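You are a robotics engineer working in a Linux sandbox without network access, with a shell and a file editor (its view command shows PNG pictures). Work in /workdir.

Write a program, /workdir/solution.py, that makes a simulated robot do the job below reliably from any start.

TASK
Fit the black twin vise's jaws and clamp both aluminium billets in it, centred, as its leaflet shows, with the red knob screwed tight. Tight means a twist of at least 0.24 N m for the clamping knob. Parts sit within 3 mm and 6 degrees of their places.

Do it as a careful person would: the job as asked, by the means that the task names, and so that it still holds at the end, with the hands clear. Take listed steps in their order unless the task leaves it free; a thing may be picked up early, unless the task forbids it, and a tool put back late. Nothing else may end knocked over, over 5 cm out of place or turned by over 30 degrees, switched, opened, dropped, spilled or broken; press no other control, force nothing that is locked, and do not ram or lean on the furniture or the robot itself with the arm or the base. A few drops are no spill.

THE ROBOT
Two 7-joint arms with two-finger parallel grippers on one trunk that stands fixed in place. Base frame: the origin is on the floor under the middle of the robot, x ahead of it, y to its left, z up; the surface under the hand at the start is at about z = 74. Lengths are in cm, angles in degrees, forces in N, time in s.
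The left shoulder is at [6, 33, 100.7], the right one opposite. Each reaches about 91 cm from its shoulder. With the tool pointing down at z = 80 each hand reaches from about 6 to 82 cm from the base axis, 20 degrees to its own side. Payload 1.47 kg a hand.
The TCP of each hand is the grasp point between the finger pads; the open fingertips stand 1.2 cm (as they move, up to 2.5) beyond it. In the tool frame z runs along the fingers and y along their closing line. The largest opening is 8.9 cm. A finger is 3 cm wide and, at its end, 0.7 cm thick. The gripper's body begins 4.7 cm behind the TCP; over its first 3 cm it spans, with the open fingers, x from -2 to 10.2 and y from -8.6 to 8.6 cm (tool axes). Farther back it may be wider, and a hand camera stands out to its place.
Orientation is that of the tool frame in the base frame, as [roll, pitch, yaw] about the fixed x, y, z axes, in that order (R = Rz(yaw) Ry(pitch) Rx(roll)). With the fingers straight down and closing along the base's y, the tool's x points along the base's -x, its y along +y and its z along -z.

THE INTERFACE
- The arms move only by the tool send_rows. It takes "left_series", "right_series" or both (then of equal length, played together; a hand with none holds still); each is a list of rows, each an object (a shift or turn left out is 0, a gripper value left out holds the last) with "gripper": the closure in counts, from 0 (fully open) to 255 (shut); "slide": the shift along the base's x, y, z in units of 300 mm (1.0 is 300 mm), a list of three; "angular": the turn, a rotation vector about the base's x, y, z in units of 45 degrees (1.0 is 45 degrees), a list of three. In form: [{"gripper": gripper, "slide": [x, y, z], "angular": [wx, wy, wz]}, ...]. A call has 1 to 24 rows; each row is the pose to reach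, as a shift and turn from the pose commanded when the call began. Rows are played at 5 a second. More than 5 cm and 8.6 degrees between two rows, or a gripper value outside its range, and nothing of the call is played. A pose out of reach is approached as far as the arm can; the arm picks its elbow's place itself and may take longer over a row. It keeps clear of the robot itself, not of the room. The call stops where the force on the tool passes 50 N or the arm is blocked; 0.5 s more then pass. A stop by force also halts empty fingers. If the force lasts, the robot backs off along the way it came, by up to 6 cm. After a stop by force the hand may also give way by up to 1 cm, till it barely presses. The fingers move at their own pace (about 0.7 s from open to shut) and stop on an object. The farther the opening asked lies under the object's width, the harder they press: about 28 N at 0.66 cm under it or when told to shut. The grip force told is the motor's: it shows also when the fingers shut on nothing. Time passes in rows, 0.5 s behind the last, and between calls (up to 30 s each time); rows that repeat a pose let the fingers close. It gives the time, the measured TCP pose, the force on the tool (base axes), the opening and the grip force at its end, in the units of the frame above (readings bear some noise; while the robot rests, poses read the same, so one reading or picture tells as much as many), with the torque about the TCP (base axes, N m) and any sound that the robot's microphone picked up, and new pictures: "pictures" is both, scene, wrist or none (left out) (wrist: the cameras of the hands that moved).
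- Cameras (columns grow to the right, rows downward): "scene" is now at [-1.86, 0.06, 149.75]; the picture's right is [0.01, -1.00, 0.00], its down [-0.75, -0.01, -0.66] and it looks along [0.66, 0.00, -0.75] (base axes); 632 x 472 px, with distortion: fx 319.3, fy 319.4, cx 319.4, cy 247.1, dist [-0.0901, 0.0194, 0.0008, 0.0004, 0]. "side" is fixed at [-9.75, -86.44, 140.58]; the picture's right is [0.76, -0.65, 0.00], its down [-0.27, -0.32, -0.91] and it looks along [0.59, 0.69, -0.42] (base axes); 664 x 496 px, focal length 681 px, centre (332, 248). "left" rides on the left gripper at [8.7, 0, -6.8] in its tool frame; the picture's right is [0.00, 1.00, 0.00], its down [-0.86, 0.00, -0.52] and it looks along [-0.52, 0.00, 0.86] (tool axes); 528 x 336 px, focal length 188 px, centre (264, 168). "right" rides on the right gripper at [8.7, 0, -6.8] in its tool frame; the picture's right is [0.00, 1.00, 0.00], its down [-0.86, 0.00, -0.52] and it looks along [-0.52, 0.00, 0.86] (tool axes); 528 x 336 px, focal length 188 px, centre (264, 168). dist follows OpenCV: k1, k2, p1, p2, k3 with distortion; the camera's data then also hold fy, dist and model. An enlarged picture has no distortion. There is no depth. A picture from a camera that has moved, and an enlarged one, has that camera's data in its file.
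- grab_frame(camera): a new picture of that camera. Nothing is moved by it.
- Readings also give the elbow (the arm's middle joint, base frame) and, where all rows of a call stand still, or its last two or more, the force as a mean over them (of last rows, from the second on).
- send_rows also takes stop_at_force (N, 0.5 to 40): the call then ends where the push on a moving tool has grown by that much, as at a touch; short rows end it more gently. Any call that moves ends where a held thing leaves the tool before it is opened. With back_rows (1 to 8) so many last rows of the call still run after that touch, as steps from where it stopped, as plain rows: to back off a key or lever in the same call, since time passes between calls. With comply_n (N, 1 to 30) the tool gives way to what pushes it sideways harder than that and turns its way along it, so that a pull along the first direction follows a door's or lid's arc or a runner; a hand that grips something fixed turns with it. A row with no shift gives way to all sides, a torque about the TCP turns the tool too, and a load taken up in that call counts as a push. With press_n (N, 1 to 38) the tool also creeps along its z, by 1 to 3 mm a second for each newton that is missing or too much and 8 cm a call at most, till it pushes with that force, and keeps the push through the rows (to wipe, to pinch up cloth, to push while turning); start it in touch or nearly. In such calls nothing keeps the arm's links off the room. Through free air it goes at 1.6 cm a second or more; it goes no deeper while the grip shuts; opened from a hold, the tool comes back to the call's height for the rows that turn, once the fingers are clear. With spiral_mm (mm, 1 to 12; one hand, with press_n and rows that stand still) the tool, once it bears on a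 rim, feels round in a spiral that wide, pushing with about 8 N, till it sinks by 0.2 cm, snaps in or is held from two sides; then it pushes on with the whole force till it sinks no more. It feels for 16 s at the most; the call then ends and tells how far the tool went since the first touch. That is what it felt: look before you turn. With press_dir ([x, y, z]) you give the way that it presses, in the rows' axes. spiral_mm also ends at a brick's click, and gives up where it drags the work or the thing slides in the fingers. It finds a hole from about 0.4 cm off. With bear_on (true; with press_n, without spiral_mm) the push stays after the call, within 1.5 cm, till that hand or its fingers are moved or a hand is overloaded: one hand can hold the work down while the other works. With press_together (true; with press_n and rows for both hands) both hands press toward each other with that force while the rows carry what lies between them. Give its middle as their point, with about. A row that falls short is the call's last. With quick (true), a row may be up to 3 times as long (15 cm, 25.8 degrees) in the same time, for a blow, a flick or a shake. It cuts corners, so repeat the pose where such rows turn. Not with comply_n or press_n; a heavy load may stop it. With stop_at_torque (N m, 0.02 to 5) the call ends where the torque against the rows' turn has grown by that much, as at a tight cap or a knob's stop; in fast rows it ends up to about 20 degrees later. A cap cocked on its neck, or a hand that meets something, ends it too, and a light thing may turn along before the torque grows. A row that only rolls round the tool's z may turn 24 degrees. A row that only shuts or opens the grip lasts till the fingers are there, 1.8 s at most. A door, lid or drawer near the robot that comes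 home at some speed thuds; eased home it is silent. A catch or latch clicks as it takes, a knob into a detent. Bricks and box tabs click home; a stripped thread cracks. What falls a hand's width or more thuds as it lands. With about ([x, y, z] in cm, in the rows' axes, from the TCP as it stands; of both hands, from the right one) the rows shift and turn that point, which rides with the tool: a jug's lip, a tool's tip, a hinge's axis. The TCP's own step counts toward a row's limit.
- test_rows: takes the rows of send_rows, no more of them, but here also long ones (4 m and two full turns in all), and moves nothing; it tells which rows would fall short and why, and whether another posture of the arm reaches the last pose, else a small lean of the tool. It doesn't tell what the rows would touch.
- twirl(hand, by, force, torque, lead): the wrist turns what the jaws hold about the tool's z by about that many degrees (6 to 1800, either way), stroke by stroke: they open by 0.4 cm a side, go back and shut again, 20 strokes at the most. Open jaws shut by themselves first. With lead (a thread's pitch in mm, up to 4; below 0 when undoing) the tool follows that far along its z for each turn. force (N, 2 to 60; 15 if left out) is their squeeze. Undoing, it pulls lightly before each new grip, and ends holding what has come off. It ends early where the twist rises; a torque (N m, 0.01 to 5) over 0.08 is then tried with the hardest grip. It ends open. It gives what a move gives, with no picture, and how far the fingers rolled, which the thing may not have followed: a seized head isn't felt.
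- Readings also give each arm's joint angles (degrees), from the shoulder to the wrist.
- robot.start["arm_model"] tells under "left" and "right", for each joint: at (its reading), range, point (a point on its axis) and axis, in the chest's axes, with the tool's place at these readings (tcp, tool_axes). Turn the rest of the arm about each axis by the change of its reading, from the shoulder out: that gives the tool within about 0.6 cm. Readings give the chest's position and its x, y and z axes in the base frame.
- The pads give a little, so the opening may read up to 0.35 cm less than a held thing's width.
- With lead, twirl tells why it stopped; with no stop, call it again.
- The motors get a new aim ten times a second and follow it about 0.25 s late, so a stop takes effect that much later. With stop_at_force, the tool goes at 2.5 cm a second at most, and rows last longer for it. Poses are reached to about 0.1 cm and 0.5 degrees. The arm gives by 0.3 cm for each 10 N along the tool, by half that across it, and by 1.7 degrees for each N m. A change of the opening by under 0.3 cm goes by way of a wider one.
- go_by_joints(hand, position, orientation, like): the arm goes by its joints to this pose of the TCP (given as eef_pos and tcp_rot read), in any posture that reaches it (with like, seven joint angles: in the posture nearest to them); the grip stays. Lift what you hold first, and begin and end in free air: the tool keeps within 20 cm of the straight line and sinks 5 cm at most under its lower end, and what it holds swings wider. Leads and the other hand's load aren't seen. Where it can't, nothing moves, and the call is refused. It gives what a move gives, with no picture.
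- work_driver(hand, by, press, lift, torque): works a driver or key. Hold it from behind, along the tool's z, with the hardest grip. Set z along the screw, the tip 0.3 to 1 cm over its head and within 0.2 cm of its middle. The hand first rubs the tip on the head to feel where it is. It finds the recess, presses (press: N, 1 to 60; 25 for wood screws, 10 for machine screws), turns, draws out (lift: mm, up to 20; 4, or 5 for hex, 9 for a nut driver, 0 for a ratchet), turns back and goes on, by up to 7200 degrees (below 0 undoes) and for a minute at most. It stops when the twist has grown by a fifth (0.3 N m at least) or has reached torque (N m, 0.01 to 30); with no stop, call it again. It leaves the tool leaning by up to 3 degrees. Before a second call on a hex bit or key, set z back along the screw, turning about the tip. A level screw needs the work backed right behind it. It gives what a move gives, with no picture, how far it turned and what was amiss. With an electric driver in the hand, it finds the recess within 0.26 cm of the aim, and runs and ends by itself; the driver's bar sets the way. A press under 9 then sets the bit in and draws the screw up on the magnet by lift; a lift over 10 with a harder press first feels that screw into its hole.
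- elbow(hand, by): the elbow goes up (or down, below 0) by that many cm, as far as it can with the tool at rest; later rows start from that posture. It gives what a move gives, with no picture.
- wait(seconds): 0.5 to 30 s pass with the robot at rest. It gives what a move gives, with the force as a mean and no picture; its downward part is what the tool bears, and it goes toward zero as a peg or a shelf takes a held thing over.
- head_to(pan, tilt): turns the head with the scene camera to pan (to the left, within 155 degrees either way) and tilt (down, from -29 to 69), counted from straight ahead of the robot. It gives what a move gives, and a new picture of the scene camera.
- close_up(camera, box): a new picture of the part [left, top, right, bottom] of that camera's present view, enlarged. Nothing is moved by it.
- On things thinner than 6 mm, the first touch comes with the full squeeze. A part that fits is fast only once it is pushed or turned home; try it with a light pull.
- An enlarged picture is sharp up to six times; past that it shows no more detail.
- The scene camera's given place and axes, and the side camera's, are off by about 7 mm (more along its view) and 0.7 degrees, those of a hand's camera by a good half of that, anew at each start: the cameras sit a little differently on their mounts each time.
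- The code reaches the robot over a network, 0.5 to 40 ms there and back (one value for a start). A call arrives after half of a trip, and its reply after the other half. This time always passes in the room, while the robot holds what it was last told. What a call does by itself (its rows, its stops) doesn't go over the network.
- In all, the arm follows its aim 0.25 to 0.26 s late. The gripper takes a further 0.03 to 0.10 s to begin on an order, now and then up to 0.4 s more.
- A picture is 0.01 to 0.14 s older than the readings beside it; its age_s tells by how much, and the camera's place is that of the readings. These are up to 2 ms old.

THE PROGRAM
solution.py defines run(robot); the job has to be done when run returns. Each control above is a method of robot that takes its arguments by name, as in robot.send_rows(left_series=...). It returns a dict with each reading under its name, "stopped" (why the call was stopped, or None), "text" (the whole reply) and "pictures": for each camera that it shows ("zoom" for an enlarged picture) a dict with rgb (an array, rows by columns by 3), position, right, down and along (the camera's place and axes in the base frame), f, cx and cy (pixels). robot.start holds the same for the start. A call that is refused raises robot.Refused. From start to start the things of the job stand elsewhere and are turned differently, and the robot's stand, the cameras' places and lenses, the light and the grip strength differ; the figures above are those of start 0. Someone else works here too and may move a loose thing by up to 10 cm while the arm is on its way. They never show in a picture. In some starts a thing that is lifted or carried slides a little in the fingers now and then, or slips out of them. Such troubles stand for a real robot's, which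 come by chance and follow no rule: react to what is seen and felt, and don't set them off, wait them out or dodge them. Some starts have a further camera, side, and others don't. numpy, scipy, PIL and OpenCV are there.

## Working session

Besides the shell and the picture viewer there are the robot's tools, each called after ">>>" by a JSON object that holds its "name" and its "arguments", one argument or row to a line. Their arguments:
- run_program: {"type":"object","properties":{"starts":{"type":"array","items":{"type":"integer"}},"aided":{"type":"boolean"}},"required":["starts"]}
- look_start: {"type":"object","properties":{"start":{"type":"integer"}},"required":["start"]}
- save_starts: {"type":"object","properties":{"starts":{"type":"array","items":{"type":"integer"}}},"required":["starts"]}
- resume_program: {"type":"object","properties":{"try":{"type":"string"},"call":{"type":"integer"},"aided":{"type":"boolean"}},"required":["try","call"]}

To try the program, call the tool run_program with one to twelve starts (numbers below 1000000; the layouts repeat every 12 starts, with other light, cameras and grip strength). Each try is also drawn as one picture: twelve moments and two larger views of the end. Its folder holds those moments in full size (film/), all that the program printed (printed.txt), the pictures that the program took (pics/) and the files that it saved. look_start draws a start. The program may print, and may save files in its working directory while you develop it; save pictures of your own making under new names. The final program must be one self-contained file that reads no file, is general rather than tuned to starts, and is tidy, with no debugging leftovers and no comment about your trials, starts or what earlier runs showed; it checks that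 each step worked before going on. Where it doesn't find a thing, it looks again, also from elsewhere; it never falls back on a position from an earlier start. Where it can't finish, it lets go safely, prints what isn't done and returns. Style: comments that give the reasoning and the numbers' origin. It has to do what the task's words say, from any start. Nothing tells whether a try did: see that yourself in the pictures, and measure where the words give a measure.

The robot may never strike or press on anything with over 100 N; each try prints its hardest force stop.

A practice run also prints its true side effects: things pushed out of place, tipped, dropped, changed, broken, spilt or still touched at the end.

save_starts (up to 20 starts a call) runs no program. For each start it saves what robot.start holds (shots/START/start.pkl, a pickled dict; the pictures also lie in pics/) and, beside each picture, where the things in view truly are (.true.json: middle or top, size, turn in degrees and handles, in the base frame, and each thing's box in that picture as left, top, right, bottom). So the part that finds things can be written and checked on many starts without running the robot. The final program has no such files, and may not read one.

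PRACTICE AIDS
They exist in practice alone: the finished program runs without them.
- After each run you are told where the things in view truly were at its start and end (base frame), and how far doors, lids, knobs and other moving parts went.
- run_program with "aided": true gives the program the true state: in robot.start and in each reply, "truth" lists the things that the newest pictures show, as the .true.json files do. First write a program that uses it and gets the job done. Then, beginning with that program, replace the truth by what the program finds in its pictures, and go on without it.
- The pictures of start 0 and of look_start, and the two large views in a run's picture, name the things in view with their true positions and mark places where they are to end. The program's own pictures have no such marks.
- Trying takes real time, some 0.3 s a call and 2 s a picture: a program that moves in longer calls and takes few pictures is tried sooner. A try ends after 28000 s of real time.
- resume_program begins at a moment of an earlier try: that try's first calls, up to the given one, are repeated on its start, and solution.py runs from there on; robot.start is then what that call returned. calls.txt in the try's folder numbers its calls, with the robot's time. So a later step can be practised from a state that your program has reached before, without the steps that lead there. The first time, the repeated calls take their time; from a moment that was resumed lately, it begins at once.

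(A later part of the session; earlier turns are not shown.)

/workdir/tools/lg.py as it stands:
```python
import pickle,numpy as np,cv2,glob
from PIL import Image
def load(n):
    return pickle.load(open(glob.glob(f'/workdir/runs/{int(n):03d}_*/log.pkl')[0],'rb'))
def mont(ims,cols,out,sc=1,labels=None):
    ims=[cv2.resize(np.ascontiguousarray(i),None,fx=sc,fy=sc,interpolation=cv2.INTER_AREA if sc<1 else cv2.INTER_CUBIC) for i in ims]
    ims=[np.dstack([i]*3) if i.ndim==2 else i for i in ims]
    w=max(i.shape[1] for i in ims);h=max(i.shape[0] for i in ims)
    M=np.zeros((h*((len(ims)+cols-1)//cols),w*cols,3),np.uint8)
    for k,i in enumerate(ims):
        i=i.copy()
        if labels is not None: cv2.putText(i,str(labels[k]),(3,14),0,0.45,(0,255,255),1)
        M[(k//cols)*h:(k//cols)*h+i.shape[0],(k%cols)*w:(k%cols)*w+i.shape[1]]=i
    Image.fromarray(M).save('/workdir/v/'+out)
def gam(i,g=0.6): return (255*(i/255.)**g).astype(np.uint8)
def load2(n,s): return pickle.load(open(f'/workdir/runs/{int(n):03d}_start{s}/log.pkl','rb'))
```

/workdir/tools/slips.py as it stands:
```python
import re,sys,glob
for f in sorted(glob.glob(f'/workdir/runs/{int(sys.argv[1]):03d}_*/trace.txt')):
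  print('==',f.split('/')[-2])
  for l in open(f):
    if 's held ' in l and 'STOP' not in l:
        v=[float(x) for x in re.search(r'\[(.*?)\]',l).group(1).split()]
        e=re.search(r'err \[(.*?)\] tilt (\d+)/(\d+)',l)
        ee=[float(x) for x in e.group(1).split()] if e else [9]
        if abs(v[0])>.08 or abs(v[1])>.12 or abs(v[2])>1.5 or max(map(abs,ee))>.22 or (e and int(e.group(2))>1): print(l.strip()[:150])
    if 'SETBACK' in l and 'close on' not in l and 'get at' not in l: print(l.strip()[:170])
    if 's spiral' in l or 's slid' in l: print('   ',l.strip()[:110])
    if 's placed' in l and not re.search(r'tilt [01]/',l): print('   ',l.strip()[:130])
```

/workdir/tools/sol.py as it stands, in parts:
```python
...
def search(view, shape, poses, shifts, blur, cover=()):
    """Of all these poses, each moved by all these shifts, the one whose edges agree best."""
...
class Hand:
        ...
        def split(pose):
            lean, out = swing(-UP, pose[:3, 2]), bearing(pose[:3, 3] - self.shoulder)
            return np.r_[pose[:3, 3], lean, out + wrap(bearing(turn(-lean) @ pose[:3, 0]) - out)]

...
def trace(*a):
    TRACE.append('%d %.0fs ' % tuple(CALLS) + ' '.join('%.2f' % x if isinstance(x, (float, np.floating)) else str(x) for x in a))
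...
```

>>> {"name": "run_program", "arguments": {
  "starts": [120,121,122,123,124,125,126,127,128,129,130,131],
  "aided": true
}}

```text
start 120: the program ran to its end; ended at 546 s after 401 calls; force stops 0; side effects: none; picture: runs/013_start120/film.png
truly, at the start (base frame, cm): fixed jaw middle [57.7, 11.4, 75.1], turned -85.0 degrees; sliding jaw middle [67.8, 24.0, 75.1], turned -93.0 degrees; aluminium billet middle [75.0, 15.9, 75.7], turned 1.0 degrees; fixed jaw middle [56.5, -9.0, 75.1], turned 105.0 degrees; sliding jaw middle [56.0, -19.3, 75.1], turned 125.0 degrees; aluminium billet middle [67.0, -20.0, 75.7], turned -29.0 degrees; brass wedge middle [66.6, 15.8, 75.6], turned -74.0 degrees; clamping knob middle [62.7, -30.6, 75.8], turned -90.0 degrees; twist drill middle [64.9, 31.0, 79.2], turned -90.0 degrees; gold collet middle [64.9, 37.0, 76.0], turned -90.0 degrees; ruby stylus middle [71.1, 31.0, 78.6], turned -90.0 degrees
truly, at the end (base frame, cm): fixed jaw middle [68.0, 5.7, 81.1], turned 90.0 degrees; sliding jaw middle [68.0, -0.9, 81.1], turned 90.0 degrees; aluminium billet middle [68.1, 2.2, 83.1], turned -90.0 degrees; fixed jaw middle [68.0, -11.7, 81.1], turned -90.0 degrees; sliding jaw middle [68.0, -5.2, 81.1], turned -90.0 degrees; aluminium billet middle [68.1, -8.2, 83.1], turned -90.0 degrees; brass wedge middle [68.1, -3.0, 81.8], turned -90.0 degrees; clamping knob middle [68.0, -3.0, 85.2], turned 144.0 degrees; collet chuck middle [67.5, 69.5, 80.9], turned -50.0 degrees; gold collet middle [64.9, 37.0, 76.0], turned -90.0 degrees

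start 121: the program crashed; ended at 365 s after 360 calls; force stops 0; side effects: none; picture: runs/013_start121/film.png
truly, at the start (base frame, cm): fixed jaw middle [55.8, 5.5, 75.1], turned -106.0 degrees; sliding jaw middle [55.8, 15.3, 75.1], turned -102.0 degrees; aluminium billet middle [75.3, 16.5, 75.7], turned 30.0 degrees; fixed jaw middle [62.5, -20.5, 75.1], turned 89.0 degrees; sliding jaw middle [74.4, -23.3, 75.1], turned 88.0 degrees; aluminium billet middle [80.0, -11.2, 75.7], turned 5.0 degrees; brass wedge middle [66.4, 14.2, 75.6], turned -112.0 degrees; clamping knob middle [81.2, -29.6, 75.8], turned -76.0 degrees; twist drill middle [64.9, 31.0, 79.2], turned -90.0 degrees; gold collet middle [64.9, 37.0, 76.0], turned -90.0 degrees; ruby stylus middle [71.1, 31.0, 78.6], turned -90.0 degrees; collet nut middle [71.1, 36.8, 77.1], turned -90.0 degrees
truly, at the end (base frame, cm): fixed jaw middle [68.0, 5.7, 81.1], turned 90.0 degrees; sliding jaw middle [68.0, -1.0, 81.1], turned 90.0 degrees; aluminium billet middle [75.3, 16.5, 75.7], turned 30.0 degrees; fixed jaw middle [68.0, -11.7, 81.1], turned -89.0 degrees; sliding jaw middle [68.0, -5.0, 81.1], turned -90.0 degrees; aluminium billet middle [57.0, -5.6, 75.7], turned 28.0 degrees; brass wedge middle [66.4, 14.2, 75.6], turned -112.0 degrees; clamping knob middle [81.2, -29.6, 75.8], turned -76.0 degrees; twist drill middle [64.9, 31.0, 79.2], turned -90.0 degrees; ruby stylus middle [71.1, 31.0, 78.6], turned -90.0 degrees; collet chuck middle [67.5, 69.5, 80.9], turned -50.0 degrees; gold collet middle [64.9, 37.0, 76.0], turned -90.0 degrees; leaflet middle [98.1, -7.4, 87.3], turned -89.0 degrees
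Setback: the right arm stopped: stopped in row 15 (right hand): the held thing left the tool; the commanded pose is now the measured one
Setback: the aluminium billet does not go in
Setback: the aluminium billet does not go in
Traceback (most recent call last):
  File "solution.py", line 1389, in run
    self.bring(self.bench.open_seats(step))
    ~~~~~~~~~~^^^^^^^^^^^^^^^^^^^^^^^^^^^^^
  File "solution.py", line 1363, in bring
    self.insert(hand, leg.seat, leg.end)
    ~~~~~~~~~~~^^^^^^^^^^^^^^^^^^^^^^^^^
  File "solution.py", line 1335, in insert
    raise Setback(f"the {seat.shape.name} does not go in")
<run_path>.Setback: the aluminium billet does not go in

During handling of the above exception, another exception occurred:

Traceback (most recent call last):
  File "solution.py", line 1404, in run
    Job(robot).run()
    ~~~~~~~~~~~~~~^^
  File "solution.py", line 1394, in run
    self.empty(hand)
    ~~~~~~~~~~^^^^^^
  File "solution.py", line 1380, in empty
    self.set_down(hand, stop.ways[stop.choice[0, 0]][0])
    ~~~~~~~~~~~~~^^^^^^^^^^^^^^^^^^^^^^^^^^^^^^^^^^^^^^^
  File "solution.py", line 1308, in set_down
    hand.travel(raised(pose, 2.0) @ inv(hand.held), self.bench.relief())
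    ~~~~~~~~~~~^^^^^^^^^^^^^^^^^^^^^^^^^^^^^^^^^^^^^^^^^^^^^^^^^^^^^^^^^
  File "solution.py", line 980, in travel
    self.follow([pose for start, end in zip(poses, poses[1:]) for pose in self.path(start, end, 3.5)])
    ~~~~~~~~~~~^^^^^^^^^^^^^^^^^^^^^^^^^^^^^^^^^^^^^^^^^^^^^^^^^^^^^^^^^^^^^^^^^^^^^^^^^^^^^^^^^^^^^^^
  File "solution.py", line 936, in follow
    raise Setback(f"the {self.side} arm stopped: {stopped}")
<run_path>.Setback: the right arm stopped: stopped in row 13 (right hand): the held thing left the tool; the commanded pose is now the measured one

start 122: the program ran to its end; ended at 558 s after 349 calls; force stops 0; side effects: none; picture: runs/013_start122/film.png
truly, at the start (base frame, cm): fixed jaw middle [60.6, 11.2, 75.1], turned -68.0 degrees; sliding jaw middle [59.9, 22.2, 75.1], turned -97.0 degrees; aluminium billet middle [70.4, 13.5, 75.7], turned -9.0 degrees; fixed jaw middle [58.6, -20.7, 75.1], turned 102.0 degrees; sliding jaw middle [72.8, -21.5, 75.1], turned 90.0 degrees; aluminium billet middle [76.0, -14.9, 75.7], turned -2.0 degrees; brass wedge middle [78.9, 26.1, 75.6], turned -78.0 degrees; clamping knob middle [70.2, -30.7, 75.8], turned -122.0 degrees; twist drill middle [64.9, 31.0, 79.2], turned -90.0 degrees; gold collet middle [64.9, 37.0, 76.0], turned -90.0 degrees; ruby stylus middle [71.1, 31.0, 78.6], turned -90.0 degrees
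truly, at the end (base frame, cm): fixed jaw middle [68.0, 5.7, 81.1], turned 90.0 degrees; sliding jaw middle [68.0, -0.9, 81.1], turned 90.0 degrees; aluminium billet middle [68.1, 2.2, 83.1], turned -90.0 degrees; fixed jaw middle [68.0, -11.7, 81.1], turned -90.0 degrees; sliding jaw middle [68.0, -5.2, 81.1], turned -90.0 degrees; aluminium billet middle [68.1, -8.2, 83.1], turned 90.0 degrees; brass wedge middle [68.0, -3.0, 81.8], turned -90.0 degrees; clamping knob middle [68.0, -3.0, 85.2], turned 111.0 degrees; collet chuck middle [67.5, 69.5, 80.9], turned -50.0 degrees; gold collet middle [64.9, 37.0, 76.0], turned -90.0 degrees

start 123: the program ran to its end; ended at 607 s after 467 calls; force stops 0; side effects: none; picture: runs/013_start123/film.png
truly, at the start (base frame, cm): fixed jaw middle [57.7, 2.7, 75.1], turned -116.0 degrees; sliding jaw middle [53.1, 15.4, 75.1], turned -72.0 degrees; aluminium billet middle [78.7, 13.8, 75.7], turned -27.0 degrees; fixed jaw middle [61.9, -21.9, 75.1], turned 97.0 degrees; sliding jaw middle [57.3, -30.2, 75.1], turned 99.0 degrees; aluminium billet middle [75.5, -21.1, 75.7], turned -22.0 degrees; brass wedge middle [68.4, 12.2, 75.6], turned -99.0 degrees; clamping knob middle [76.8, -30.4, 75.8], turned -109.0 degrees; twist drill middle [64.9, 31.0, 79.2], turned -90.0 degrees; gold collet middle [64.9, 37.0, 76.0], turned -90.0 degrees; ruby stylus middle [71.1, 31.0, 78.6], turned -90.0 degrees; collet nut middle [71.1, 36.8, 77.1], turned -90.0 degrees
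truly, at the end (base frame, cm): fixed jaw middle [68.0, 5.7, 81.1], turned 90.0 degrees; sliding jaw middle [68.0, -0.9, 81.1], turned 90.0 degrees; aluminium billet middle [68.1, 2.1, 83.1], turned -90.0 degrees; fixed jaw middle [68.0, -11.7, 81.1], turned -90.0 degrees; sliding jaw middle [68.0, -5.1, 81.1], turned -90.0 degrees; aluminium billet middle [68.1, -8.2, 83.1], turned 90.0 degrees; brass wedge middle [68.1, -3.0, 81.8], turned -90.0 degrees; clamping knob middle [68.0, -3.0, 85.2], turned -107.0 degrees; collet chuck middle [67.5, 69.5, 80.9], turned -50.0 degrees; gold collet middle [64.9, 37.0, 76.0], turned -90.0 degrees; twist drill middle [64.9, 31.0, 79.2], turned -90.0 degrees
Setback: the fixed jaw is not where it was

start 124: the program ran to its end; ended at 594 s after 382 calls; force stops 0; side effects: none; picture: runs/013_start124/film.png
truly, at the start (base frame, cm): fixed jaw middle [56.7, 11.5, 75.1], turned -87.0 degrees; sliding jaw middle [70.0, 22.7, 75.1], turned -59.0 degrees; aluminium billet middle [75.2, 14.2, 75.7], turned 19.0 degrees; fixed jaw middle [57.3, -16.3, 75.1], turned 64.0 degrees; sliding jaw middle [69.3, -21.7, 75.1], turned 116.0 degrees; aluminium billet middle [78.8, -20.9, 75.7], turned 34.0 degrees; brass wedge middle [66.1, 11.6, 75.6], turned -83.0 degrees; clamping knob middle [71.6, -30.4, 75.8], turned -93.0 degrees; twist drill middle [64.9, 31.0, 79.2], turned -90.0 degrees; gold collet middle [64.9, 37.0, 76.0], turned -90.0 degrees; ruby stylus middle [71.1, 31.0, 78.6], turned -90.0 degrees; collet nut middle [71.1, 36.8, 77.1], turned -90.0 degrees
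truly, at the end (base frame, cm): fixed jaw middle [68.0, 5.7, 81.1], turned 90.0 degrees; sliding jaw middle [68.0, -0.9, 81.1], turned 90.0 degrees; aluminium billet middle [68.1, 2.1, 83.1], turned -90.0 degrees; fixed jaw middle [68.0, -11.7, 81.1], turned -90.0 degrees; sliding jaw middle [68.0, -5.2, 81.1], turned -90.0 degrees; aluminium billet middle [68.0, -8.2, 83.1], turned 90.0 degrees; brass wedge middle [68.0, -3.0, 81.8], turned -90.0 degrees; clamping knob middle [68.0, -3.0, 85.2], turned -116.0 degrees; collet chuck middle [67.5, 69.5, 80.9], turned -50.0 degrees; gold collet middle [64.9, 37.0, 76.0], turned -90.0 degrees
Setback: the fixed jaw is not where it was
Setback: the sliding jaw did not come along

start 125: the program ran to its end; ended at 547 s after 343 calls; force stops 0; side effects: none; picture: runs/013_start125/film.png
truly, at the start (base frame, cm): fixed jaw middle [64.2, 14.6, 75.1], turned -85.0 degrees; sliding jaw middle [53.0, 9.9, 75.1], turned -80.0 degrees; aluminium billet middle [74.0, 13.6, 75.7], turned 25.0 degrees; fixed jaw middle [62.8, -16.5, 75.1], turned 54.0 degrees; sliding jaw middle [54.6, -29.0, 75.1], turned 116.0 degrees; aluminium billet middle [79.2, -17.9, 75.7], turned 4.0 degrees; brass wedge middle [74.6, 25.0, 75.6], turned -88.0 degrees; clamping knob middle [72.7, -28.5, 75.8], turned -66.0 degrees; twist drill middle [64.9, 31.0, 79.2], turned -90.0 degrees; gold collet middle [64.9, 37.0, 76.0], turned -90.0 degrees; ruby stylus middle [71.1, 31.0, 78.6], turned -90.0 degrees
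truly, at the end (base frame, cm): fixed jaw middle [68.0, 5.7, 81.1], turned 90.0 degrees; sliding jaw middle [68.0, -5.2, 81.1], turned -90.0 degrees; aluminium billet middle [68.0, 2.1, 83.1], turned -90.0 degrees; fixed jaw middle [68.0, -11.7, 81.1], turned -90.0 degrees; sliding jaw middle [68.0, -0.9, 81.1], turned 90.0 degrees; aluminium billet middle [68.0, -8.2, 83.1], turned 90.0 degrees; brass wedge middle [68.0, -3.0, 81.8], turned 90.0 degrees; clamping knob middle [68.0, -3.0, 85.2], turned -81.0 degrees; collet chuck middle [67.5, 69.5, 80.9], turned -50.0 degrees; gold collet middle [64.9, 37.0, 76.0], turned -90.0 degrees

start 126: the program ran to its end; ended at 582 s after 363 calls; force stops 0; side effects: none; picture: runs/013_start126/film.png
truly, at the start (base frame, cm): fixed jaw middle [55.0, 8.3, 75.1], turned -87.0 degrees; sliding jaw middle [54.1, 21.2, 75.1], turned -61.0 degrees; aluminium billet middle [73.5, 12.5, 75.7], turned 24.0 degrees; fixed jaw middle [55.0, -13.2, 75.1], turned 128.0 degrees; sliding jaw middle [72.9, -20.9, 75.1], turned 59.0 degrees; aluminium billet middle [82.4, -13.9, 75.7], turned -5.0 degrees; brass wedge middle [75.5, 24.8, 75.6], turned -78.0 degrees; clamping knob middle [63.1, -23.7, 75.8], turned -82.0 degrees; twist drill middle [64.9, 31.0, 79.2], turned -90.0 degrees; gold collet middle [64.9, 37.0, 76.0], turned -90.0 degrees; ruby stylus middle [71.1, 31.0, 78.6], turned -90.0 degrees
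truly, at the end (base frame, cm): fixed jaw middle [68.0, 5.7, 81.1], turned 90.0 degrees; sliding jaw middle [68.0, -0.9, 81.1], turned 90.0 degrees; aluminium billet middle [68.1, 2.2, 83.1], turned -90.0 degrees; fixed jaw middle [68.0, -11.7, 81.1], turned -90.0 degrees; sliding jaw middle [68.0, -5.2, 81.1], turned -90.0 degrees; aluminium billet middle [68.0, -8.2, 83.1], turned 90.0 degrees; brass wedge middle [68.1, -3.0, 81.8], turned 90.0 degrees; clamping knob middle [68.0, -3.0, 85.2], turned -100.0 degrees; collet chuck middle [67.5, 69.5, 80.9], turned -50.0 degrees; gold collet middle [64.9, 37.0, 76.0], turned -90.0 degrees
Setback: the aluminium billet is not where it was

start 127: the program ran to its end; ended at 570 s after 377 calls; force stops 0; side effects: none; picture: runs/013_start127/film.png
truly, at the start (base frame, cm): fixed jaw middle [59.5, 12.1, 75.1], turned -76.0 degrees; sliding jaw middle [64.7, 20.8, 75.1], turned -73.0 degrees; aluminium billet middle [74.1, 13.2, 75.7], turned -7.0 degrees; fixed jaw middle [52.2, -16.2, 75.1], turned 76.0 degrees; sliding jaw middle [77.3, -20.4, 75.1], turned 108.0 degrees; aluminium billet middle [79.6, -10.7, 75.7], turned 29.0 degrees; brass wedge middle [75.8, 23.1, 75.6], turned -92.0 degrees; clamping knob middle [67.1, -23.5, 75.8], turned -81.0 degrees; twist drill middle [64.9, 31.0, 79.2], turned -90.0 degrees; gold collet middle [64.9, 37.0, 76.0], turned -90.0 degrees; ruby stylus middle [71.1, 31.0, 78.6], turned -90.0 degrees
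truly, at the end (base frame, cm): fixed jaw middle [68.0, 5.7, 81.1], turned 90.0 degrees; sliding jaw middle [68.0, -0.9, 81.1], turned 89.0 degrees; aluminium billet middle [68.1, 2.1, 83.1], turned -91.0 degrees; fixed jaw middle [68.0, -11.7, 81.1], turned -90.0 degrees; sliding jaw middle [68.0, -5.1, 81.1], turned -90.0 degrees; aluminium billet middle [68.1, -8.2, 83.1], turned 89.0 degrees; brass wedge middle [68.0, -3.0, 81.8], turned -91.0 degrees; clamping knob middle [68.0, -3.0, 85.2], turned 22.0 degrees; collet chuck middle [67.5, 69.5, 80.9], turned -50.0 degrees; gold collet middle [64.9, 37.0, 76.0], turned -90.0 degrees
Setback: the sliding jaw has turned in the fingers

start 128: the program ran to its end; ended at 625 s after 507 calls; force stops 0; side effects: none; picture: runs/013_start128/film.png
truly, at the start (base frame, cm): fixed jaw middle [61.8, 12.8, 75.1], turned -67.0 degrees; sliding jaw middle [67.5, 24.3, 75.1], turned -130.0 degrees; aluminium billet middle [75.3, 14.2, 75.7], turned -28.0 degrees; fixed jaw middle [67.4, -21.5, 75.1], turned 97.0 degrees; sliding jaw middle [58.3, -15.1, 75.1], turned 87.0 degrees; aluminium billet middle [77.6, -21.6, 75.7], turned 23.0 degrees; brass wedge middle [76.8, 21.8, 75.6], turned -86.0 degrees; clamping knob middle [86.6, -24.6, 75.8], turned -98.0 degrees; twist drill middle [64.9, 31.0, 79.2], turned -90.0 degrees; gold collet middle [64.9, 37.0, 76.0], turned -90.0 degrees; ruby stylus middle [71.1, 31.0, 78.6], turned -90.0 degrees; collet nut middle [71.1, 36.8, 77.1], turned -90.0 degrees; touch probe middle [77.3, 34.0, 77.5], turned -90.0 degrees; collet chuck middle [67.5, 69.5, 80.9], turned -50.0 degrees
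truly, at the end (base frame, cm): fixed jaw middle [68.0, 5.7, 81.1], turned 90.0 degrees; sliding jaw middle [68.0, -0.9, 81.1], turned 90.0 degrees; aluminium billet middle [67.9, 2.2, 83.1], turned -90.0 degrees; fixed jaw middle [68.0, -11.7, 81.1], turned -90.0 degrees; sliding jaw middle [68.0, -5.1, 81.1], turned -91.0 degrees; aluminium billet middle [68.0, -8.2, 83.1], turned 90.0 degrees; brass wedge middle [67.9, -3.0, 81.8], turned -90.0 degrees; clamping knob middle [68.0, -3.0, 85.2], turned 175.0 degrees; collet chuck middle [67.5, 69.5, 80.9], turned -50.0 degrees; gold collet middle [64.9, 37.0, 76.0], turned -90.0 degrees
Setback: the right arm stopped: stopped in row 3 (right hand): the held thing left the tool; the commanded pose is now the measured one

start 129: the program ran to its end; ended at 563 s after 346 calls; force stops 0; side effects: none; picture: runs/013_start129/film.png
truly, at the start (base frame, cm): fixed jaw middle [57.9, 5.1, 75.1], turned -112.0 degrees; sliding jaw middle [60.3, 19.0, 75.1], turned -94.0 degrees; aluminium billet middle [77.5, 15.0, 75.7], turned 21.0 degrees; fixed jaw middle [58.1, -14.7, 75.1], turned 121.0 degrees; sliding jaw middle [64.7, -26.6, 75.1], turned 111.0 degrees; aluminium billet middle [77.8, -22.1, 75.7], turned -1.0 degrees; brass wedge middle [64.4, 12.2, 75.6], turned -106.0 degrees; clamping knob middle [76.3, -30.6, 75.8], turned -126.0 degrees
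truly, at the end (base frame, cm): fixed jaw middle [68.0, -11.7, 81.1], turned -90.0 degrees; sliding jaw middle [68.0, -0.9, 81.1], turned 90.0 degrees; aluminium billet middle [68.0, 2.1, 83.1], turned -90.0 degrees; fixed jaw middle [68.0, 5.7, 81.1], turned 90.0 degrees; sliding jaw middle [68.0, -5.1, 81.1], turned -90.0 degrees; aluminium billet middle [68.0, -8.2, 83.1], turned 90.0 degrees; brass wedge middle [67.9, -3.0, 81.8], turned -90.0 degrees; clamping knob middle [68.0, -3.0, 85.2], turned 20.0 degrees; collet chuck middle [67.5, 69.5, 80.9], turned -50.0 degrees; gold collet middle [64.9, 37.0, 76.0], turned -90.0 degrees; twist drill middle [64.9, 31.0, 79.2], turned -90.0 degrees

start 130: the program ran to its end; ended at 528 s after 343 calls; force stops 0; side effects: none; picture: runs/013_start130/film.png
truly, at the start (base frame, cm): fixed jaw middle [59.9, 12.5, 75.1], turned -77.0 degrees; sliding jaw middle [60.5, 22.2, 75.1], turned -63.0 degrees; aluminium billet middle [79.0, 15.7, 75.7], turned -5.0 degrees; fixed jaw middle [55.7, -14.4, 75.1], turned 111.0 degrees; sliding jaw middle [62.9, -29.0, 75.1], turned 124.0 degrees; aluminium billet middle [72.5, -19.4, 75.7], turned -33.0 degrees; brass wedge middle [74.0, 24.9, 75.6], turned -108.0 degrees; clamping knob middle [74.6, -29.9, 75.8], turned -80.0 degrees
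truly, at the end (base frame, cm): fixed jaw middle [68.0, 5.7, 81.1], turned 90.0 degrees; sliding jaw middle [68.0, -0.9, 81.1], turned 90.0 degrees; aluminium billet middle [68.0, 2.2, 83.1], turned -90.0 degrees; fixed jaw middle [68.0, -11.7, 81.1], turned -90.0 degrees; sliding jaw middle [68.0, -5.1, 81.1], turned -90.0 degrees; aluminium billet middle [67.9, -8.2, 83.1], turned 90.0 degrees; brass wedge middle [68.0, -3.0, 81.8], turned 90.0 degrees; clamping knob middle [68.0, -3.0, 85.2], turned -35.0 degrees; collet chuck middle [67.5, 69.5, 80.9], turned -50.0 degrees; gold collet middle [64.9, 37.0, 76.0], turned -90.0 degrees

start 131: the program ran to its end; ended at 554 s after 369 calls; force stops 0; side effects: none; picture: runs/013_start131/film.png
truly, at the start (base frame, cm): fixed jaw middle [54.4, 8.8, 75.1], turned -59.0 degrees; sliding jaw middle [71.5, 24.6, 75.1], turned -81.0 degrees; aluminium billet middle [74.7, 11.3, 75.7], turned 26.0 degrees; fixed jaw middle [58.2, -19.4, 75.1], turned 81.0 degrees; sliding jaw middle [60.9, -27.8, 75.1], turned 80.0 degrees; aluminium billet middle [75.7, -18.3, 75.7], turned -31.0 degrees; brass wedge middle [63.5, 11.9, 75.6], turned -78.0 degrees; clamping knob middle [86.9, -28.6, 75.8], turned -128.0 degrees
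truly, at the end (base frame, cm): fixed jaw middle [68.0, 5.7, 81.1], turned 90.0 degrees; sliding jaw middle [68.0, -0.8, 81.1], turned 90.0 degrees; aluminium billet middle [68.1, 2.2, 83.1], turned -90.0 degrees; fixed jaw middle [68.0, -11.7, 81.1], turned -90.0 degrees; sliding jaw middle [68.0, -5.1, 81.1], turned -90.0 degrees; aluminium billet middle [68.0, -8.2, 83.1], turned 90.0 degrees; brass wedge middle [68.1, -3.0, 81.8], turned -90.0 degrees; clamping knob middle [68.0, -3.0, 85.2], turned -28.0 degrees; collet chuck middle [67.5, 69.5, 80.9], turned -50.0 degrees; gold collet middle [64.9, 37.0, 76.0], turned -90.0 degrees
```

```bash
cd /workdir; grep -v -E "found|sighting|gripped|TEXT stopped" runs/013_start121/trace.txt | cut -c1-185 | awk 'NR>1'
```

```text
85 95s plan fixed jaw 1.88 1 7.00 0.01 [ 62.47 -20.23  73.97] [ 67.98 -11.99  79.97]
89 104s close 0.65 [50, 43] [ 0.   -0.05  0.01  0.12 -0.    0.11]
93 108s grasp 0.63 [ 0.06 -0.    0.  ] 0.01 err [ 0.02  0.01 -0.01] tilt 0/0
95 113s STOP send_rows stopped in row 15 (right hand): the held thing left the tool; the commanded pose is now the measured one
95 113s SETBACK the right arm stopped: stopped in row 15 (right hand): the held thing left the tool; the commanded pose is now the measured one [('fixed jaw', [55.8, 5.5, 75.1], 0), ('f
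109 119s plan fixed jaw 2.28 1 7.00 0.04 [ 66.36 -26.96  73.97] [ 67.98 -11.99  79.97]
113 127s close 0.65 [60, 34] [-0.06  0.07  0.03 -0.01 -0.   -0.26]
117 131s grasp 0.70 [-0.03 -0.   -0.  ] 0.01 err [-0.02 -0.06  0.01] tilt 180/0
121 136s held 0.73 [ 0.01 -0.02  0.24] 6.99 err [-0.04  0.11  0.05] tilt 180/0 sw 1.00 1.00 [ 0.02 -0.03  0.39]
123 140s down 0 True [ 0.13  0.02  0.02  0.2  -0.11  0.69] [ 0.4 -0.5 -2.3]
127 142s placed fixed jaw 0.75 [ 0.03 -0.03  0.07 -0.    0.58  0.56] err [0.01 0.02 0.04] tilt 180/1
140 150s plan fixed jaw 2.65 0 7.00 0.06 [55.77  5.34 73.97] [68.01  6.01 79.97]
144 159s close 0.72 [56, 40] [-0.11 -0.09  0.01  0.06 -0.03  0.17]
148 164s grasp 0.57 [-0.11  0.   -0.  ] -0.00 err [ 0.03  0.03 -0.02] tilt 0/0
153 172s held 0.66 [-0.02  0.01  0.17] 7.01 err [-0.01 -0.11 -0.12] tilt 0/0 sw 1.06 1.06 [-0.07  0.02 -1.73]
155 175s down 0 True [ 0.07  0.03  1.29 -0.3  -0.06 -0.21] [ 0.   0.2 -3.2]
156 178s STOP send_rows stopped in row 3 (left hand): it sank and bears again, or is held from two sides; the commanded pose is now the measured one
156 178s spiral [ 0.06  0.   -0.01 -0.1  -0.06  0.19] [-0.4  0.  -2.4]
160 180s placed fixed jaw 0.79 [ 0.05  0.04 -0.09 -0.01  1.78  0.03] err [ 0.05 -0.06 -0.13] tilt 0/2
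174 187s plan sliding jaw 3.57 1 7.00 0.05 [ 74.46 -23.28  73.98] [67.99 -5.15 79.97]
178 195s close 0.71 [36, 27] [-0.    0.05 -0.01  0.07 -0.   -0.09]
182 200s grasp 0.66 [-0.04 -0.    0.  ] 0.01 err [ 0.01  0.05 -0.02] tilt 0/0
188 208s held 0.68 [ 0.   0.  -0.1] 7.01 err [-0.04 -0.06 -0.01] tilt 0/0 sw 1.01 1.26 [ -2.43  -0.91 -35.06]
190 211s down 0 True [ 0.05 -0.03  0.   -0.1  -0.03  0.19] [-0.3  0.2 -2.6]
191 213s slid [-0.08  0.    0.02  0.   -0.03  0.09] [-0.1 -0.8 -2.7]
195 215s placed sliding jaw 0.63 [-0.14 -0.02  0.03 -0.25  0.04  0.18] err [-0.02  0.04  0.01] tilt 0/0
209 222s plan sliding jaw 3.87 1 7.00 0.03 [55.86 15.3  73.97] [68.   -0.83 79.97]
214 232s close 0.73 [35, 28] [-0.13 -0.08 -0.   -0.04  0.01  0.13]
218 238s grasp 0.63 [-0.02  0.    0.  ] 0.01 err [-0.05 -0.04 -0.02] tilt 0/0
224 246s held 0.61 [ 0.01  0.22 -0.38] 7.01 err [-0.02  0.07 -0.09] tilt 2/0 sw 0.97 1.22 [ -2.65  -0.37 -31.45]
226 249s down 0 True [-0.02 -0.04 -0.05 -0.    0.11 -0.11] [ 0.1  1.1 -2. ]
227 250s slid [-0.15  0.04 -0.03 -0.1  -0.29 -0.  ] [-0.2  1.1 -2.7]
231 253s placed sliding jaw 0.79 [-0.28 -0.01 -0.03 -0.44  3.44 -0.28] err [-0.   -0.1  -0.06] tilt 0/3
245 260s plan aluminium billet 2.65 1 7.00 20.02 [ 79.98 -11.21  73.97] [67.99 -8.12 81.37]
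250 270s close 0.80 [53] [-0.06  0.07 -0.01  0.   -0.06  0.35]
254 275s grasp 0.72 [-0.05 -0.   -0.02] 0.01 err [-0.04 -0.04  0.02] tilt 0/0
259 281s held 0.86 [ 0.05 -0.03  0.15] 7.01 err [-0.03 -0.01  0.04] tilt 0/0 sw 1.02 1.02 [ 0.06 -0.04  0.27]
261 284s down 0 True [0.   0.02 0.79 0.09 0.08 0.07] [-0.2 -1.2 -1.7]
264 284s held 0.85 [ 0.04 -0.03  0.11] 7.01 err [ 0.01 -0.    0.04] tilt 0/0 sw 1.02 1.02 [ 0.06 -0.04  0.25]
266 287s down 0.10 True [ 0.14  0.11  0.79 -0.    0.08  0.1 ] [ 0.9 -0.1 -1.8]
269 287s held 0.85 [ 0.04 -0.03  0.18] 7.01 err [ 0.04 -0.03  0.01] tilt 0/0 sw 1.04 1.04 [ 0.07 -0.04  0.36]
271 290s down -0.10 True [-0.05  0.04  0.79 -0.    0.08  0.1 ] [ 0.6 -0.1 -2.9]
274 290s held 0.85 [ 0.05 -0.03  0.18] 7.01 err [0.03 0.02 0.03] tilt 0/0 sw 1.03 1.03 [ 0.06 -0.04  0.32]
276 293s down 0.20 True [ 0.16 -0.02  0.79 -0.    0.08  0.1 ] [-0.3  0.2 -1.5]
279 294s held 0.86 [ 0.05 -0.03  0.21] 7.01 err [ 0.04 -0.04  0.01] tilt 0/0 sw 1.03 1.03 [ 0.07 -0.04  0.36]
281 296s down -0.20 True [-0.27 -0.03  0.8  -0.    0.18  0.2 ] [-1.6  0.  -2.6]
284 297s held 0.86 [ 0.05 -0.03  0.19] 7.01 err [-0.01 -0.09  0.03] tilt 0/0 sw 1.02 1.02 [ 0.07 -0.04  0.32]
286 299s down 0.30 True [ 0.32 -0.01  0.78 -0.    0.08  0.1 ] [ 0.1 -0.9 -0.9]
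289 300s held 0.86 [ 0.05 -0.03  0.21] 7.01 err [ 0.01 -0.03  0.01] tilt 0/0 sw 1.03 1.03 [ 0.07 -0.04  0.36]
291 303s down -0.30 True [-0.29  0.03  0.79 -0.    0.18  0.2 ] [-0.4  0.6 -1.5]
292 304s SETBACK the aluminium billet does not go in [('aluminium billet', [75.3, 16.5, 75.7], 0), ('aluminium billet', [68.0, -7.8, 84.9], 0)]
296 308s held 0.83 [ 0.03 -0.01  0.07] 7.01 err [0.01 0.05 0.02] tilt 0/0 sw 1.03 1.03 [ 0.05 -0.02  0.19]
313 319s plan aluminium billet 2.18 1 7.00 0.07 [53.11 -5.02 73.97] [67.99 -8.12 81.37]
317 329s close 0.90 [60] [-0.06  0.02  0.02 -0.01 -0.05  0.58]
321 334s grasp 0.80 [-0.02 -0.   -0.  ] 0.00 err [-0.06 -0.02  0.05] tilt 0/0
325 338s held 0.86 [ 0.   -0.02 -0.31] 6.98 err [ 0.05  0.03 -0.01] tilt 0/0 sw 0.99 0.99 [-0.   -0.02 -0.36]
327 340s down 0 True [-0.16  0.12  0.84  0.1  -0.06 -0.3 ] [-0.1  0.6 -1.4]
330 341s held 0.85 [ 0.   -0.02 -0.28] 6.98 err [-0.07 -0.04  0.01] tilt 0/0 sw 0.99 0.99 [-0.   -0.01 -0.35]
332 344s down 0.10 True [ 0.    0.04  0.85  0.1  -0.06 -0.3 ] [-0.1 -1.  -1.9]
335 344s held 0.85 [ 0.   -0.02 -0.28] 6.98 err [-0.05  0.04  0.11] tilt 0/0 sw 0.99 0.99 [-0.   -0.01 -0.36]
337 347s down -0.10 True [-0.08 -0.08  0.84  0.1  -0.06 -0.3 ] [-0.3 -1.  -2.1]
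340 348s held 0.84 [-0.   -0.01 -0.38] 6.98 err [-0.05 -0.06  0.07] tilt 0/0 sw 1.00 1.00 [-0.   -0.01 -0.41]
342 350s down 0.20 True [ 0.23 -0.02  0.84  0.1  -0.06 -0.3 ] [ 0.4 -0.5 -1.3]
345 351s held 0.86 [-0.   -0.02 -0.41] 6.98 err [ 0.03 -0.01  0.09] tilt 0/0 sw 1.00 1.00 [-0.   -0.01 -0.47]
347 353s down -0.20 True [-0.15 -0.08  0.85  0.1  -0.06 -0.3 ] [-0.7  0.2 -1.4]
350 354s held 0.86 [-0.   -0.01 -0.4 ] 6.98 err [-0.05 -0.07  0.04] tilt 0/0 sw 1.00 1.00 [-0.   -0.01 -0.45]
352 357s down 0.30 True [ 0.22 -0.04  0.84  0.1  -0.06 -0.3 ] [ 0.  -0.2 -2.4]
355 358s held 0.87 [-0.   -0.01 -0.41] 6.98 err [-0.   -0.01  0.09] tilt 0/0 sw 1.00 1.00 [-0.01 -0.01 -0.46]
357 360s down -0.30 True [-0.3  -0.02  0.85  0.1   0.04 -0.2 ] [ 0.1  0.4 -2.8]
358 361s SETBACK the aluminium billet does not go in [('aluminium billet', [75.3, 16.5, 75.7], 0), ('aluminium billet', [68.0, -7.9, 84.8], 0)]
360 365s STOP send_rows stopped in row 13 (right hand): the held thing left the tool; the commanded pose is now the measured one
```

```bash
cd /workdir && for s in 124 127 128; do echo == $s; grep -v -E "found|sighting|TEXT stopped" runs/013_start$s/trace.txt | grep -B5 -A2 -E "SETBACK.*(come along|turned|left the)" | cut -c1-260; done
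```

```text
== 124
183 217s placed sliding jaw 0.79 [-0.11  0.06  0.07  1.31 -1.53 -0.84] err [-0.02 -0.02 -0.08] tilt 0/2
195 225s plan sliding jaw 6.70 1 7.00 0.02 [ 69.36 -21.66  73.85] [68.01 -5.15 79.85]
200 233s close 0.77 [61, 33] [-0.07 -0.02  0.01 -0.07 -0.04 -0.21]
202 238s gripped 6.99 [-1.   0.9  0. ] [-0.05  0.02 -0.05  0.3  -0.17  0.31]
204 238s grasp 0.62 [-0.05  0.   -0.  ] 0.02 err [ 0.01 -0.08 -0.12] tilt 0/0
205 239s SETBACK the sliding jaw did not come along [('sliding jaw', [68.0, -1.0, 81.1], 0), ('sliding jaw', [69.3, -21.7, 75.1], 0)]
218 247s plan sliding jaw 5.75 1 7.00 0.03 [ 69.4  -21.74  73.85] [68.01 -5.15 79.85]
223 256s close 0.77 [61, 33] [-0.07  0.03  0.01 -0.07 -0.04 -0.24]
== 127
180 205s plan sliding jaw 5.20 1 7.00 4.00 [ 77.2  -20.3   73.99] [67.98 -5.14 79.99]
184 213s close 0.70 [36, 27] [ 0.09  0.03 -0.01  0.08  0.01  0.02]
186 218s gripped 7.12 [-1.8  0.   1.5] [-0.03 -0.07 -0.01 -0.18  0.01  0.05]
188 218s grasp 0.29 [0.04 0.   0.  ] 0.24 err [-0.02  0.02  0.22] tilt 0/4
194 226s held 0.46 [ -1.61  -0.15 -29.44] 7.12 err [-0.03 -1.14  0.12] tilt 4/29 sw 1.36 1.70 [ -1.61  -0.15 -29.44]
194 226s SETBACK the sliding jaw has turned in the fingers [('sliding jaw', [68.0, -1.0, 81.1], 0), ('sliding jaw', [68.1, -5.1, 82.5], 4)]
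199 233s held 0.25 [1.15 1.32 5.93] 7.12 err [ 0.41 -0.35 -0.91] tilt 30/6 sw 2.32 2.32 [1.15 1.32 5.93]
214 244s plan sliding jaw 3.11 1 7.00 0.05 [54.37 -6.16 73.99] [67.98 -5.14 79.99]
== 128
130 129s plan fixed jaw 1.95 1 7.00 0.01 [ 67.39 -21.23  73.96] [ 67.98 -12.    79.96]
134 139s close 0.70 [75, 41] [-0.02  0.09 -0.02 -0.07 -0.02  0.38]
136 144s gripped 7.00 [-0.7 -0.6  1. ] [-0.03 -0.03  0.08 -0.03 -0.    0.18]
138 144s grasp 0.61 [ 0. -0. -0.] -0.00 err [-0.03  0.08 -0.06] tilt 0/0
140 146s STOP send_rows stopped in row 3 (right hand): the held thing left the tool; the commanded pose is now the measured one
140 146s SETBACK the right arm stopped: stopped in row 3 (right hand): the held thing left the tool; the commanded pose is now the measured one [('fixed jaw', [68.0, 5.7, 81.1], 0), ('fixed jaw', [67.7, -21.4, 75.1], 0)]
159 153s plan fixed jaw 2.82 1 7.00 0.01 [ 67.67 -21.15  73.96] [ 67.98 -12.    79.96]
163 162s close 0.71 [55, 41] [ 0.12  0.02 -0.   -0.1  -0.02  0.32]
```

```bash
cd /workdir && sed -i "s/if 's spiral' in l or 's slid' in l/if 's spiral' in l/; s/if 'SETBACK' in l and/if 0 and/; s/print(l.strip()\[:150\])/print(l.strip()[:130])/" tools/slips.py && python3 tools/slips.py 13; cd tools; python3 - <<'E'
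import re,glob,numpy as np
np.set_printoptions(suppress=True,precision=2,linewidth=170)
D={}
for f in glob.glob('/workdir/runs/013*/trace.txt'):
    for l in open(f):
        m=re.search(r's placed (\D+) ([\d.]+) \[(.*?)\]',l)
        if m: D.setdefault(m[1],[]).append([float(m[2])]+[float(x) for x in m[3].split()])
        m=re.search(r's (slid) \[(.*?)\]',l)
        if m: D.setdefault(m[1],[]).append([float(x) for x in m[2].split()])
for k,v in D.items(): print(k,len(v),'\n',np.min(v,0),'\n',np.median(v,0),'\n',np.max(v,0))
E
```

```text
== 013_start120
    106 130s spiral [ 0.07 -0.03 -0.04 -0.51  0.01 -0.07] [ 2.  -0.9 -2.3]
    182 208s spiral [ 0.2   0.02 -0.01  0.09 -0.   -0.07] [ 0.7  1.3 -1.7]
== 013_start121
121 136s held 0.73 [ 0.01 -0.02  0.24] 6.99 err [-0.04  0.11  0.05] tilt 180/0 sw 1.00 1.00 [ 0.02 -0.03  0.39]
    127 142s placed fixed jaw 0.75 [ 0.03 -0.03  0.07 -0.    0.58  0.56] err [0.01 0.02 0.04] tilt 180/1
    156 178s spiral [ 0.06  0.   -0.01 -0.1  -0.06  0.19] [-0.4  0.  -2.4]
224 246s held 0.61 [ 0.01  0.22 -0.38] 7.01 err [-0.02  0.07 -0.09] tilt 2/0 sw 0.97 1.22 [ -2.65  -0.37 -31.45]
== 013_start122
    131 154s spiral [ 0.17  0.05 -0.01  0.3  -0.07 -0.21] [-0.8  1.7 -1.9]
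    164 200s spiral [-0.05  0.02 -0.13 -0.61 -0.54 -0.31] [-0.7  0.  -1.9]
    198 241s spiral [-0.14  0.05 -0.1   0.5  -0.39 -0.21] [ 0.2 -0.3 -0.9]
295 345s held 0.55 [-0.03  0.11  0.36] 5.09 err [ 0.01  0.02 -0.12] tilt 4/0 sw 0.97 0.97 [-0.1   0.16  0.37]
    330 387s spiral [-0.01 -0.14  0.79  0.19  0.01  0.29] [ 1.2  0.  -0.2]
== 013_start123
    170 195s spiral [-0.01 -0.03 -0.11  0.52 -0.59 -0.13] [ 1.  -3.9  1. ]
248 267s held 0.69 [-0.01  0.05  0.19] 7.01 err [ 0.02 -0.08 -0.26] tilt 0/0 sw 1.01 1.01 [-0.09  0.15  0.66]
404 403s held 0.56 [ 0.03 -0.14 -0.64] 3.52 err [0.01 0.04 0.04] tilt 0/1 sw 1.19 1.19 [-0.01 -0.24 -3.78]
== 013_start124
175 199s held 0.70 [ 0.02 -0.05 -1.56] 6.99 err [-0.03 -0.1  -0.1 ] tilt 0/2 sw 1.05 1.05 [ 0.   -0.09 -3.24]
    178 213s spiral [-0.13  0.04  0.03 -1.   -0.15  0.13] [ 3.  -0.3 -0.6]
233 270s held 0.72 [0.01 0.23 0.13] 7.02 err [ 0.02  0.17 -0.09] tilt 5/1 sw 0.98 0.98 [0.06 0.2  0.74]
    236 282s spiral [-0.23 -0.02  0.11  0.9   0.76 -0.36] [ 0.6  0.1 -2.1]
330 380s held 0.79 [0.02 0.06 1.07] 4.99 err [ 0.02  0.06 -0.23] tilt 0/1 sw 1.12 1.12 [0.09 0.02 1.51]
== 013_start125
97 118s held 0.68 [-0.04  0.42  0.03] 7.01 err [ 0.07 -0.04  0.05] tilt 1/0 sw 1.15 1.15 [-0.13  0.46 -0.62]
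    100 132s spiral [ 0.01  0.03 -0.08  0.89 -0.64 -0.22] [-0.3 -0.7 -1.1]
    162 207s spiral [-0.08 -0.01 -0.08 -0.81 -0.54 -0.13] [ 0.   0.2 -0.4]
257 303s held 0.83 [-0.16  0.57  0.52] 6.96 err [ 0.05 -0.01 -0.02] tilt 1/1 sw 1.06 1.06 [-0.14  0.56  0.93]
== 013_start126
98 125s held 0.68 [ 0.01  0.26 -0.21] 6.98 err [-0.02  0.16 -0.15] tilt 2/0 sw 1.00 1.00 [ 0.01  0.26 -0.23]
128 158s held 0.66 [0.   0.18 0.11] 6.99 err [-0.03  0.06 -0.15] tilt 1/0 sw 1.15 1.15 [0.11 0.12 2.63]
    131 164s spiral [-0.1  -0.05 -0.02 -0.2   0.18 -0.31] [-0.9  0.1 -1.9]
160 194s held 0.70 [ 0.03  0.08 -0.78] 6.99 err [ 0.06  0.08 -0.  ] tilt 2/1 sw 1.04 1.04 [ 0.06  0.03 -1.42]
    163 205s spiral [-0.27  0.04  0.06 -0.3   0.45  0.09] [-0.3 -0.9  0.5]
310 368s held 0.47 [0.   0.04 0.29] 5.04 err [-0.09  0.    0.08] tilt 4/0 sw 0.98 0.98 [-0.05  0.07 -0.14]
    313 384s spiral [-0.06  0.04 -0.22 -0.59 -0.14  0.4 ] [ 0.5  0.3 -0.4]
== 013_start127
    131 153s spiral [ 0.05 -0.06 -0.06  0.41 -0.08  0.06] [-0.8  1.4 -1.8]
    163 194s spiral [-0.1   0.03 -0.03  0.19  0.28 -0.25] [-0.4 -0.5 -0.6]
194 226s held 0.46 [ -1.61  -0.15 -29.44] 7.12 err [-0.03 -1.14  0.12] tilt 4/29 sw 1.36 1.70 [ -1.61  -0.15 -29.44]
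199 233s held 0.25 [1.15 1.32 5.93] 7.12 err [ 0.41 -0.35 -0.91] tilt 30/6 sw 2.32 2.32 [1.15 1.32 5.93]
== 013_start128
    175 180s spiral [ 0.07 -0.02 -0.    0.   -0.1   0.04] [ 0.5  0.5 -3.1]
366 350s held 0.84 [-0.12  0.25  0.67] 7.02 err [-0.01  0.    0.  ] tilt 1/179 sw 1.05 1.05 [-0.14  0.27  0.9 ]
403 384s held 0.53 [-0.03  0.14  0.36] 5.05 err [ 0.17 -0.01  0.08] tilt 4/0 sw 1.01 1.01 [-0.2   0.29  0.33]
    410 394s placed brass wedge 0.74 [-0.31 -0.04 -0.03  1.21  3.45 -0.02] err [ 0.07 -0.22  0.23] tilt 2/4
442 419s held 0.79 [ 0.09 -0.19 -0.76] 3.81 err [ 0.04 -0.03  0.16] tilt 0/0 sw 0.96 0.96 [-0.14 -0.26 -4.29]
== 013_start129
    102 123s spiral [ 0.04  0.02  0.01 -0.06  0.1  -0.01] [ 0.2  0.1 -1. ]
    133 158s spiral [-0.03 -0.07 -0.01  0.31 -0.1  -0.01] [-1.   1.  -1.7]
    165 201s spiral [ 0.13 -0.01  0.01  0.9   0.13 -0.4 ] [ 1.8 -0.5 -1.2]
    199 252s spiral [ 0.02  0.02 -0.04 -0.2  -0.09  1.  ] [14.   4.2  3.8]
== 013_start130
    192 226s spiral [-0.15 -0.02 -0.01  0.4  -0.23  0.61] [-2.9  1.5 -0.1]
== 013_start131
223 248s held 0.80 [-0.02  0.33  0.27] 6.99 err [-0.   -0.09  0.07] tilt 1/0 sw 1.10 1.10 [0.04 0.29 0.6 ]
255 282s held 0.89 [0.   0.29 1.54] 7.01 err [0.06 0.03 0.06] tilt 3/2 sw 1.03 1.03 [0.07 0.27 2.9 ]
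    289 320s spiral [ 0.15 -0.1  -0.29  0.09  0.55 -0.04] [ 0.6 -1.  -1.4]
318 349s held 0.58 [ 0.08 -0.17 -0.56] 3.80 err [-0.04 -0.02  0.29] tilt 0/1 sw 1.13 1.10 [ 0.06 -0.21 -1.42]
fixed jaw 24 
 [ 0.61 -0.15 -0.08 -0.14 -0.74 -1.09 -0.41] 
 [ 0.76  0.05  0.01 -0.07 -0.01  1.65  0.01] 
 [0.89 0.14 0.07 0.11 0.76 3.36 1.05]
slid 24 
 [-0.34 -0.04 -0.11 -1.   -0.84 -0.31] 
 [-0.12  0.01  0.01  0.   -0.23  0.01] 
 [0.01 0.04 0.13 0.8  0.45 1.1 ]
sliding jaw 24 
 [ 0.63 -0.34 -0.05 -0.09 -0.76 -1.7  -0.84] 
 [ 0.79 -0.17  0.01  0.03 -0.15  2.27 -0.04] 
 [ 0.89 -0.02  0.08  0.08  1.31  3.93  0.92]
aluminium billet 22 
 [ 0.84 -0.12 -0.11 -0.15 -0.49 -0.3  -0.36] 
 [ 0.91 -0.05  0.   -0.04  0.14  0.16  0.21] 
 [0.95 0.11 0.14 0.04 0.7  0.66 0.63]
brass wedge 11 
 [ 0.74 -0.31 -0.12 -0.38 -0.23 -0.37 -0.19] 
 [ 0.83 -0.15 -0.03 -0.26  0.3   2.34  0.22] 
 [0.88 0.04 0.08 0.01 1.41 3.45 1.06]
clamping knob 11 
 [ 0.62 -0.12 -0.1   0.2  -0.24 -0.43 -0.  ] 
 [ 0.74 -0.07 -0.02  0.25  0.03 -0.01  0.  ] 
 [ 0.78  0.01  0.14  0.33  1.38  0.19 -0.  ]
```

```bash
cd /workdir/tools && python3 - <<'E'
from lg import *
a=pickle.load(open('/workdir/runs/013_start121/dev.pkl','rb')); b=pickle.load(open('/workdir/runs/013_start127/dev.pkl','rb'))
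I=[a['over'][i] for i in (0,2,3,5)]+[o for o,k in zip(b['over'],b['keep']) if k['tag'].split()[0] in ('188','194')]
mont(I,3,'a.png')
E
```

```text
(no output)
```

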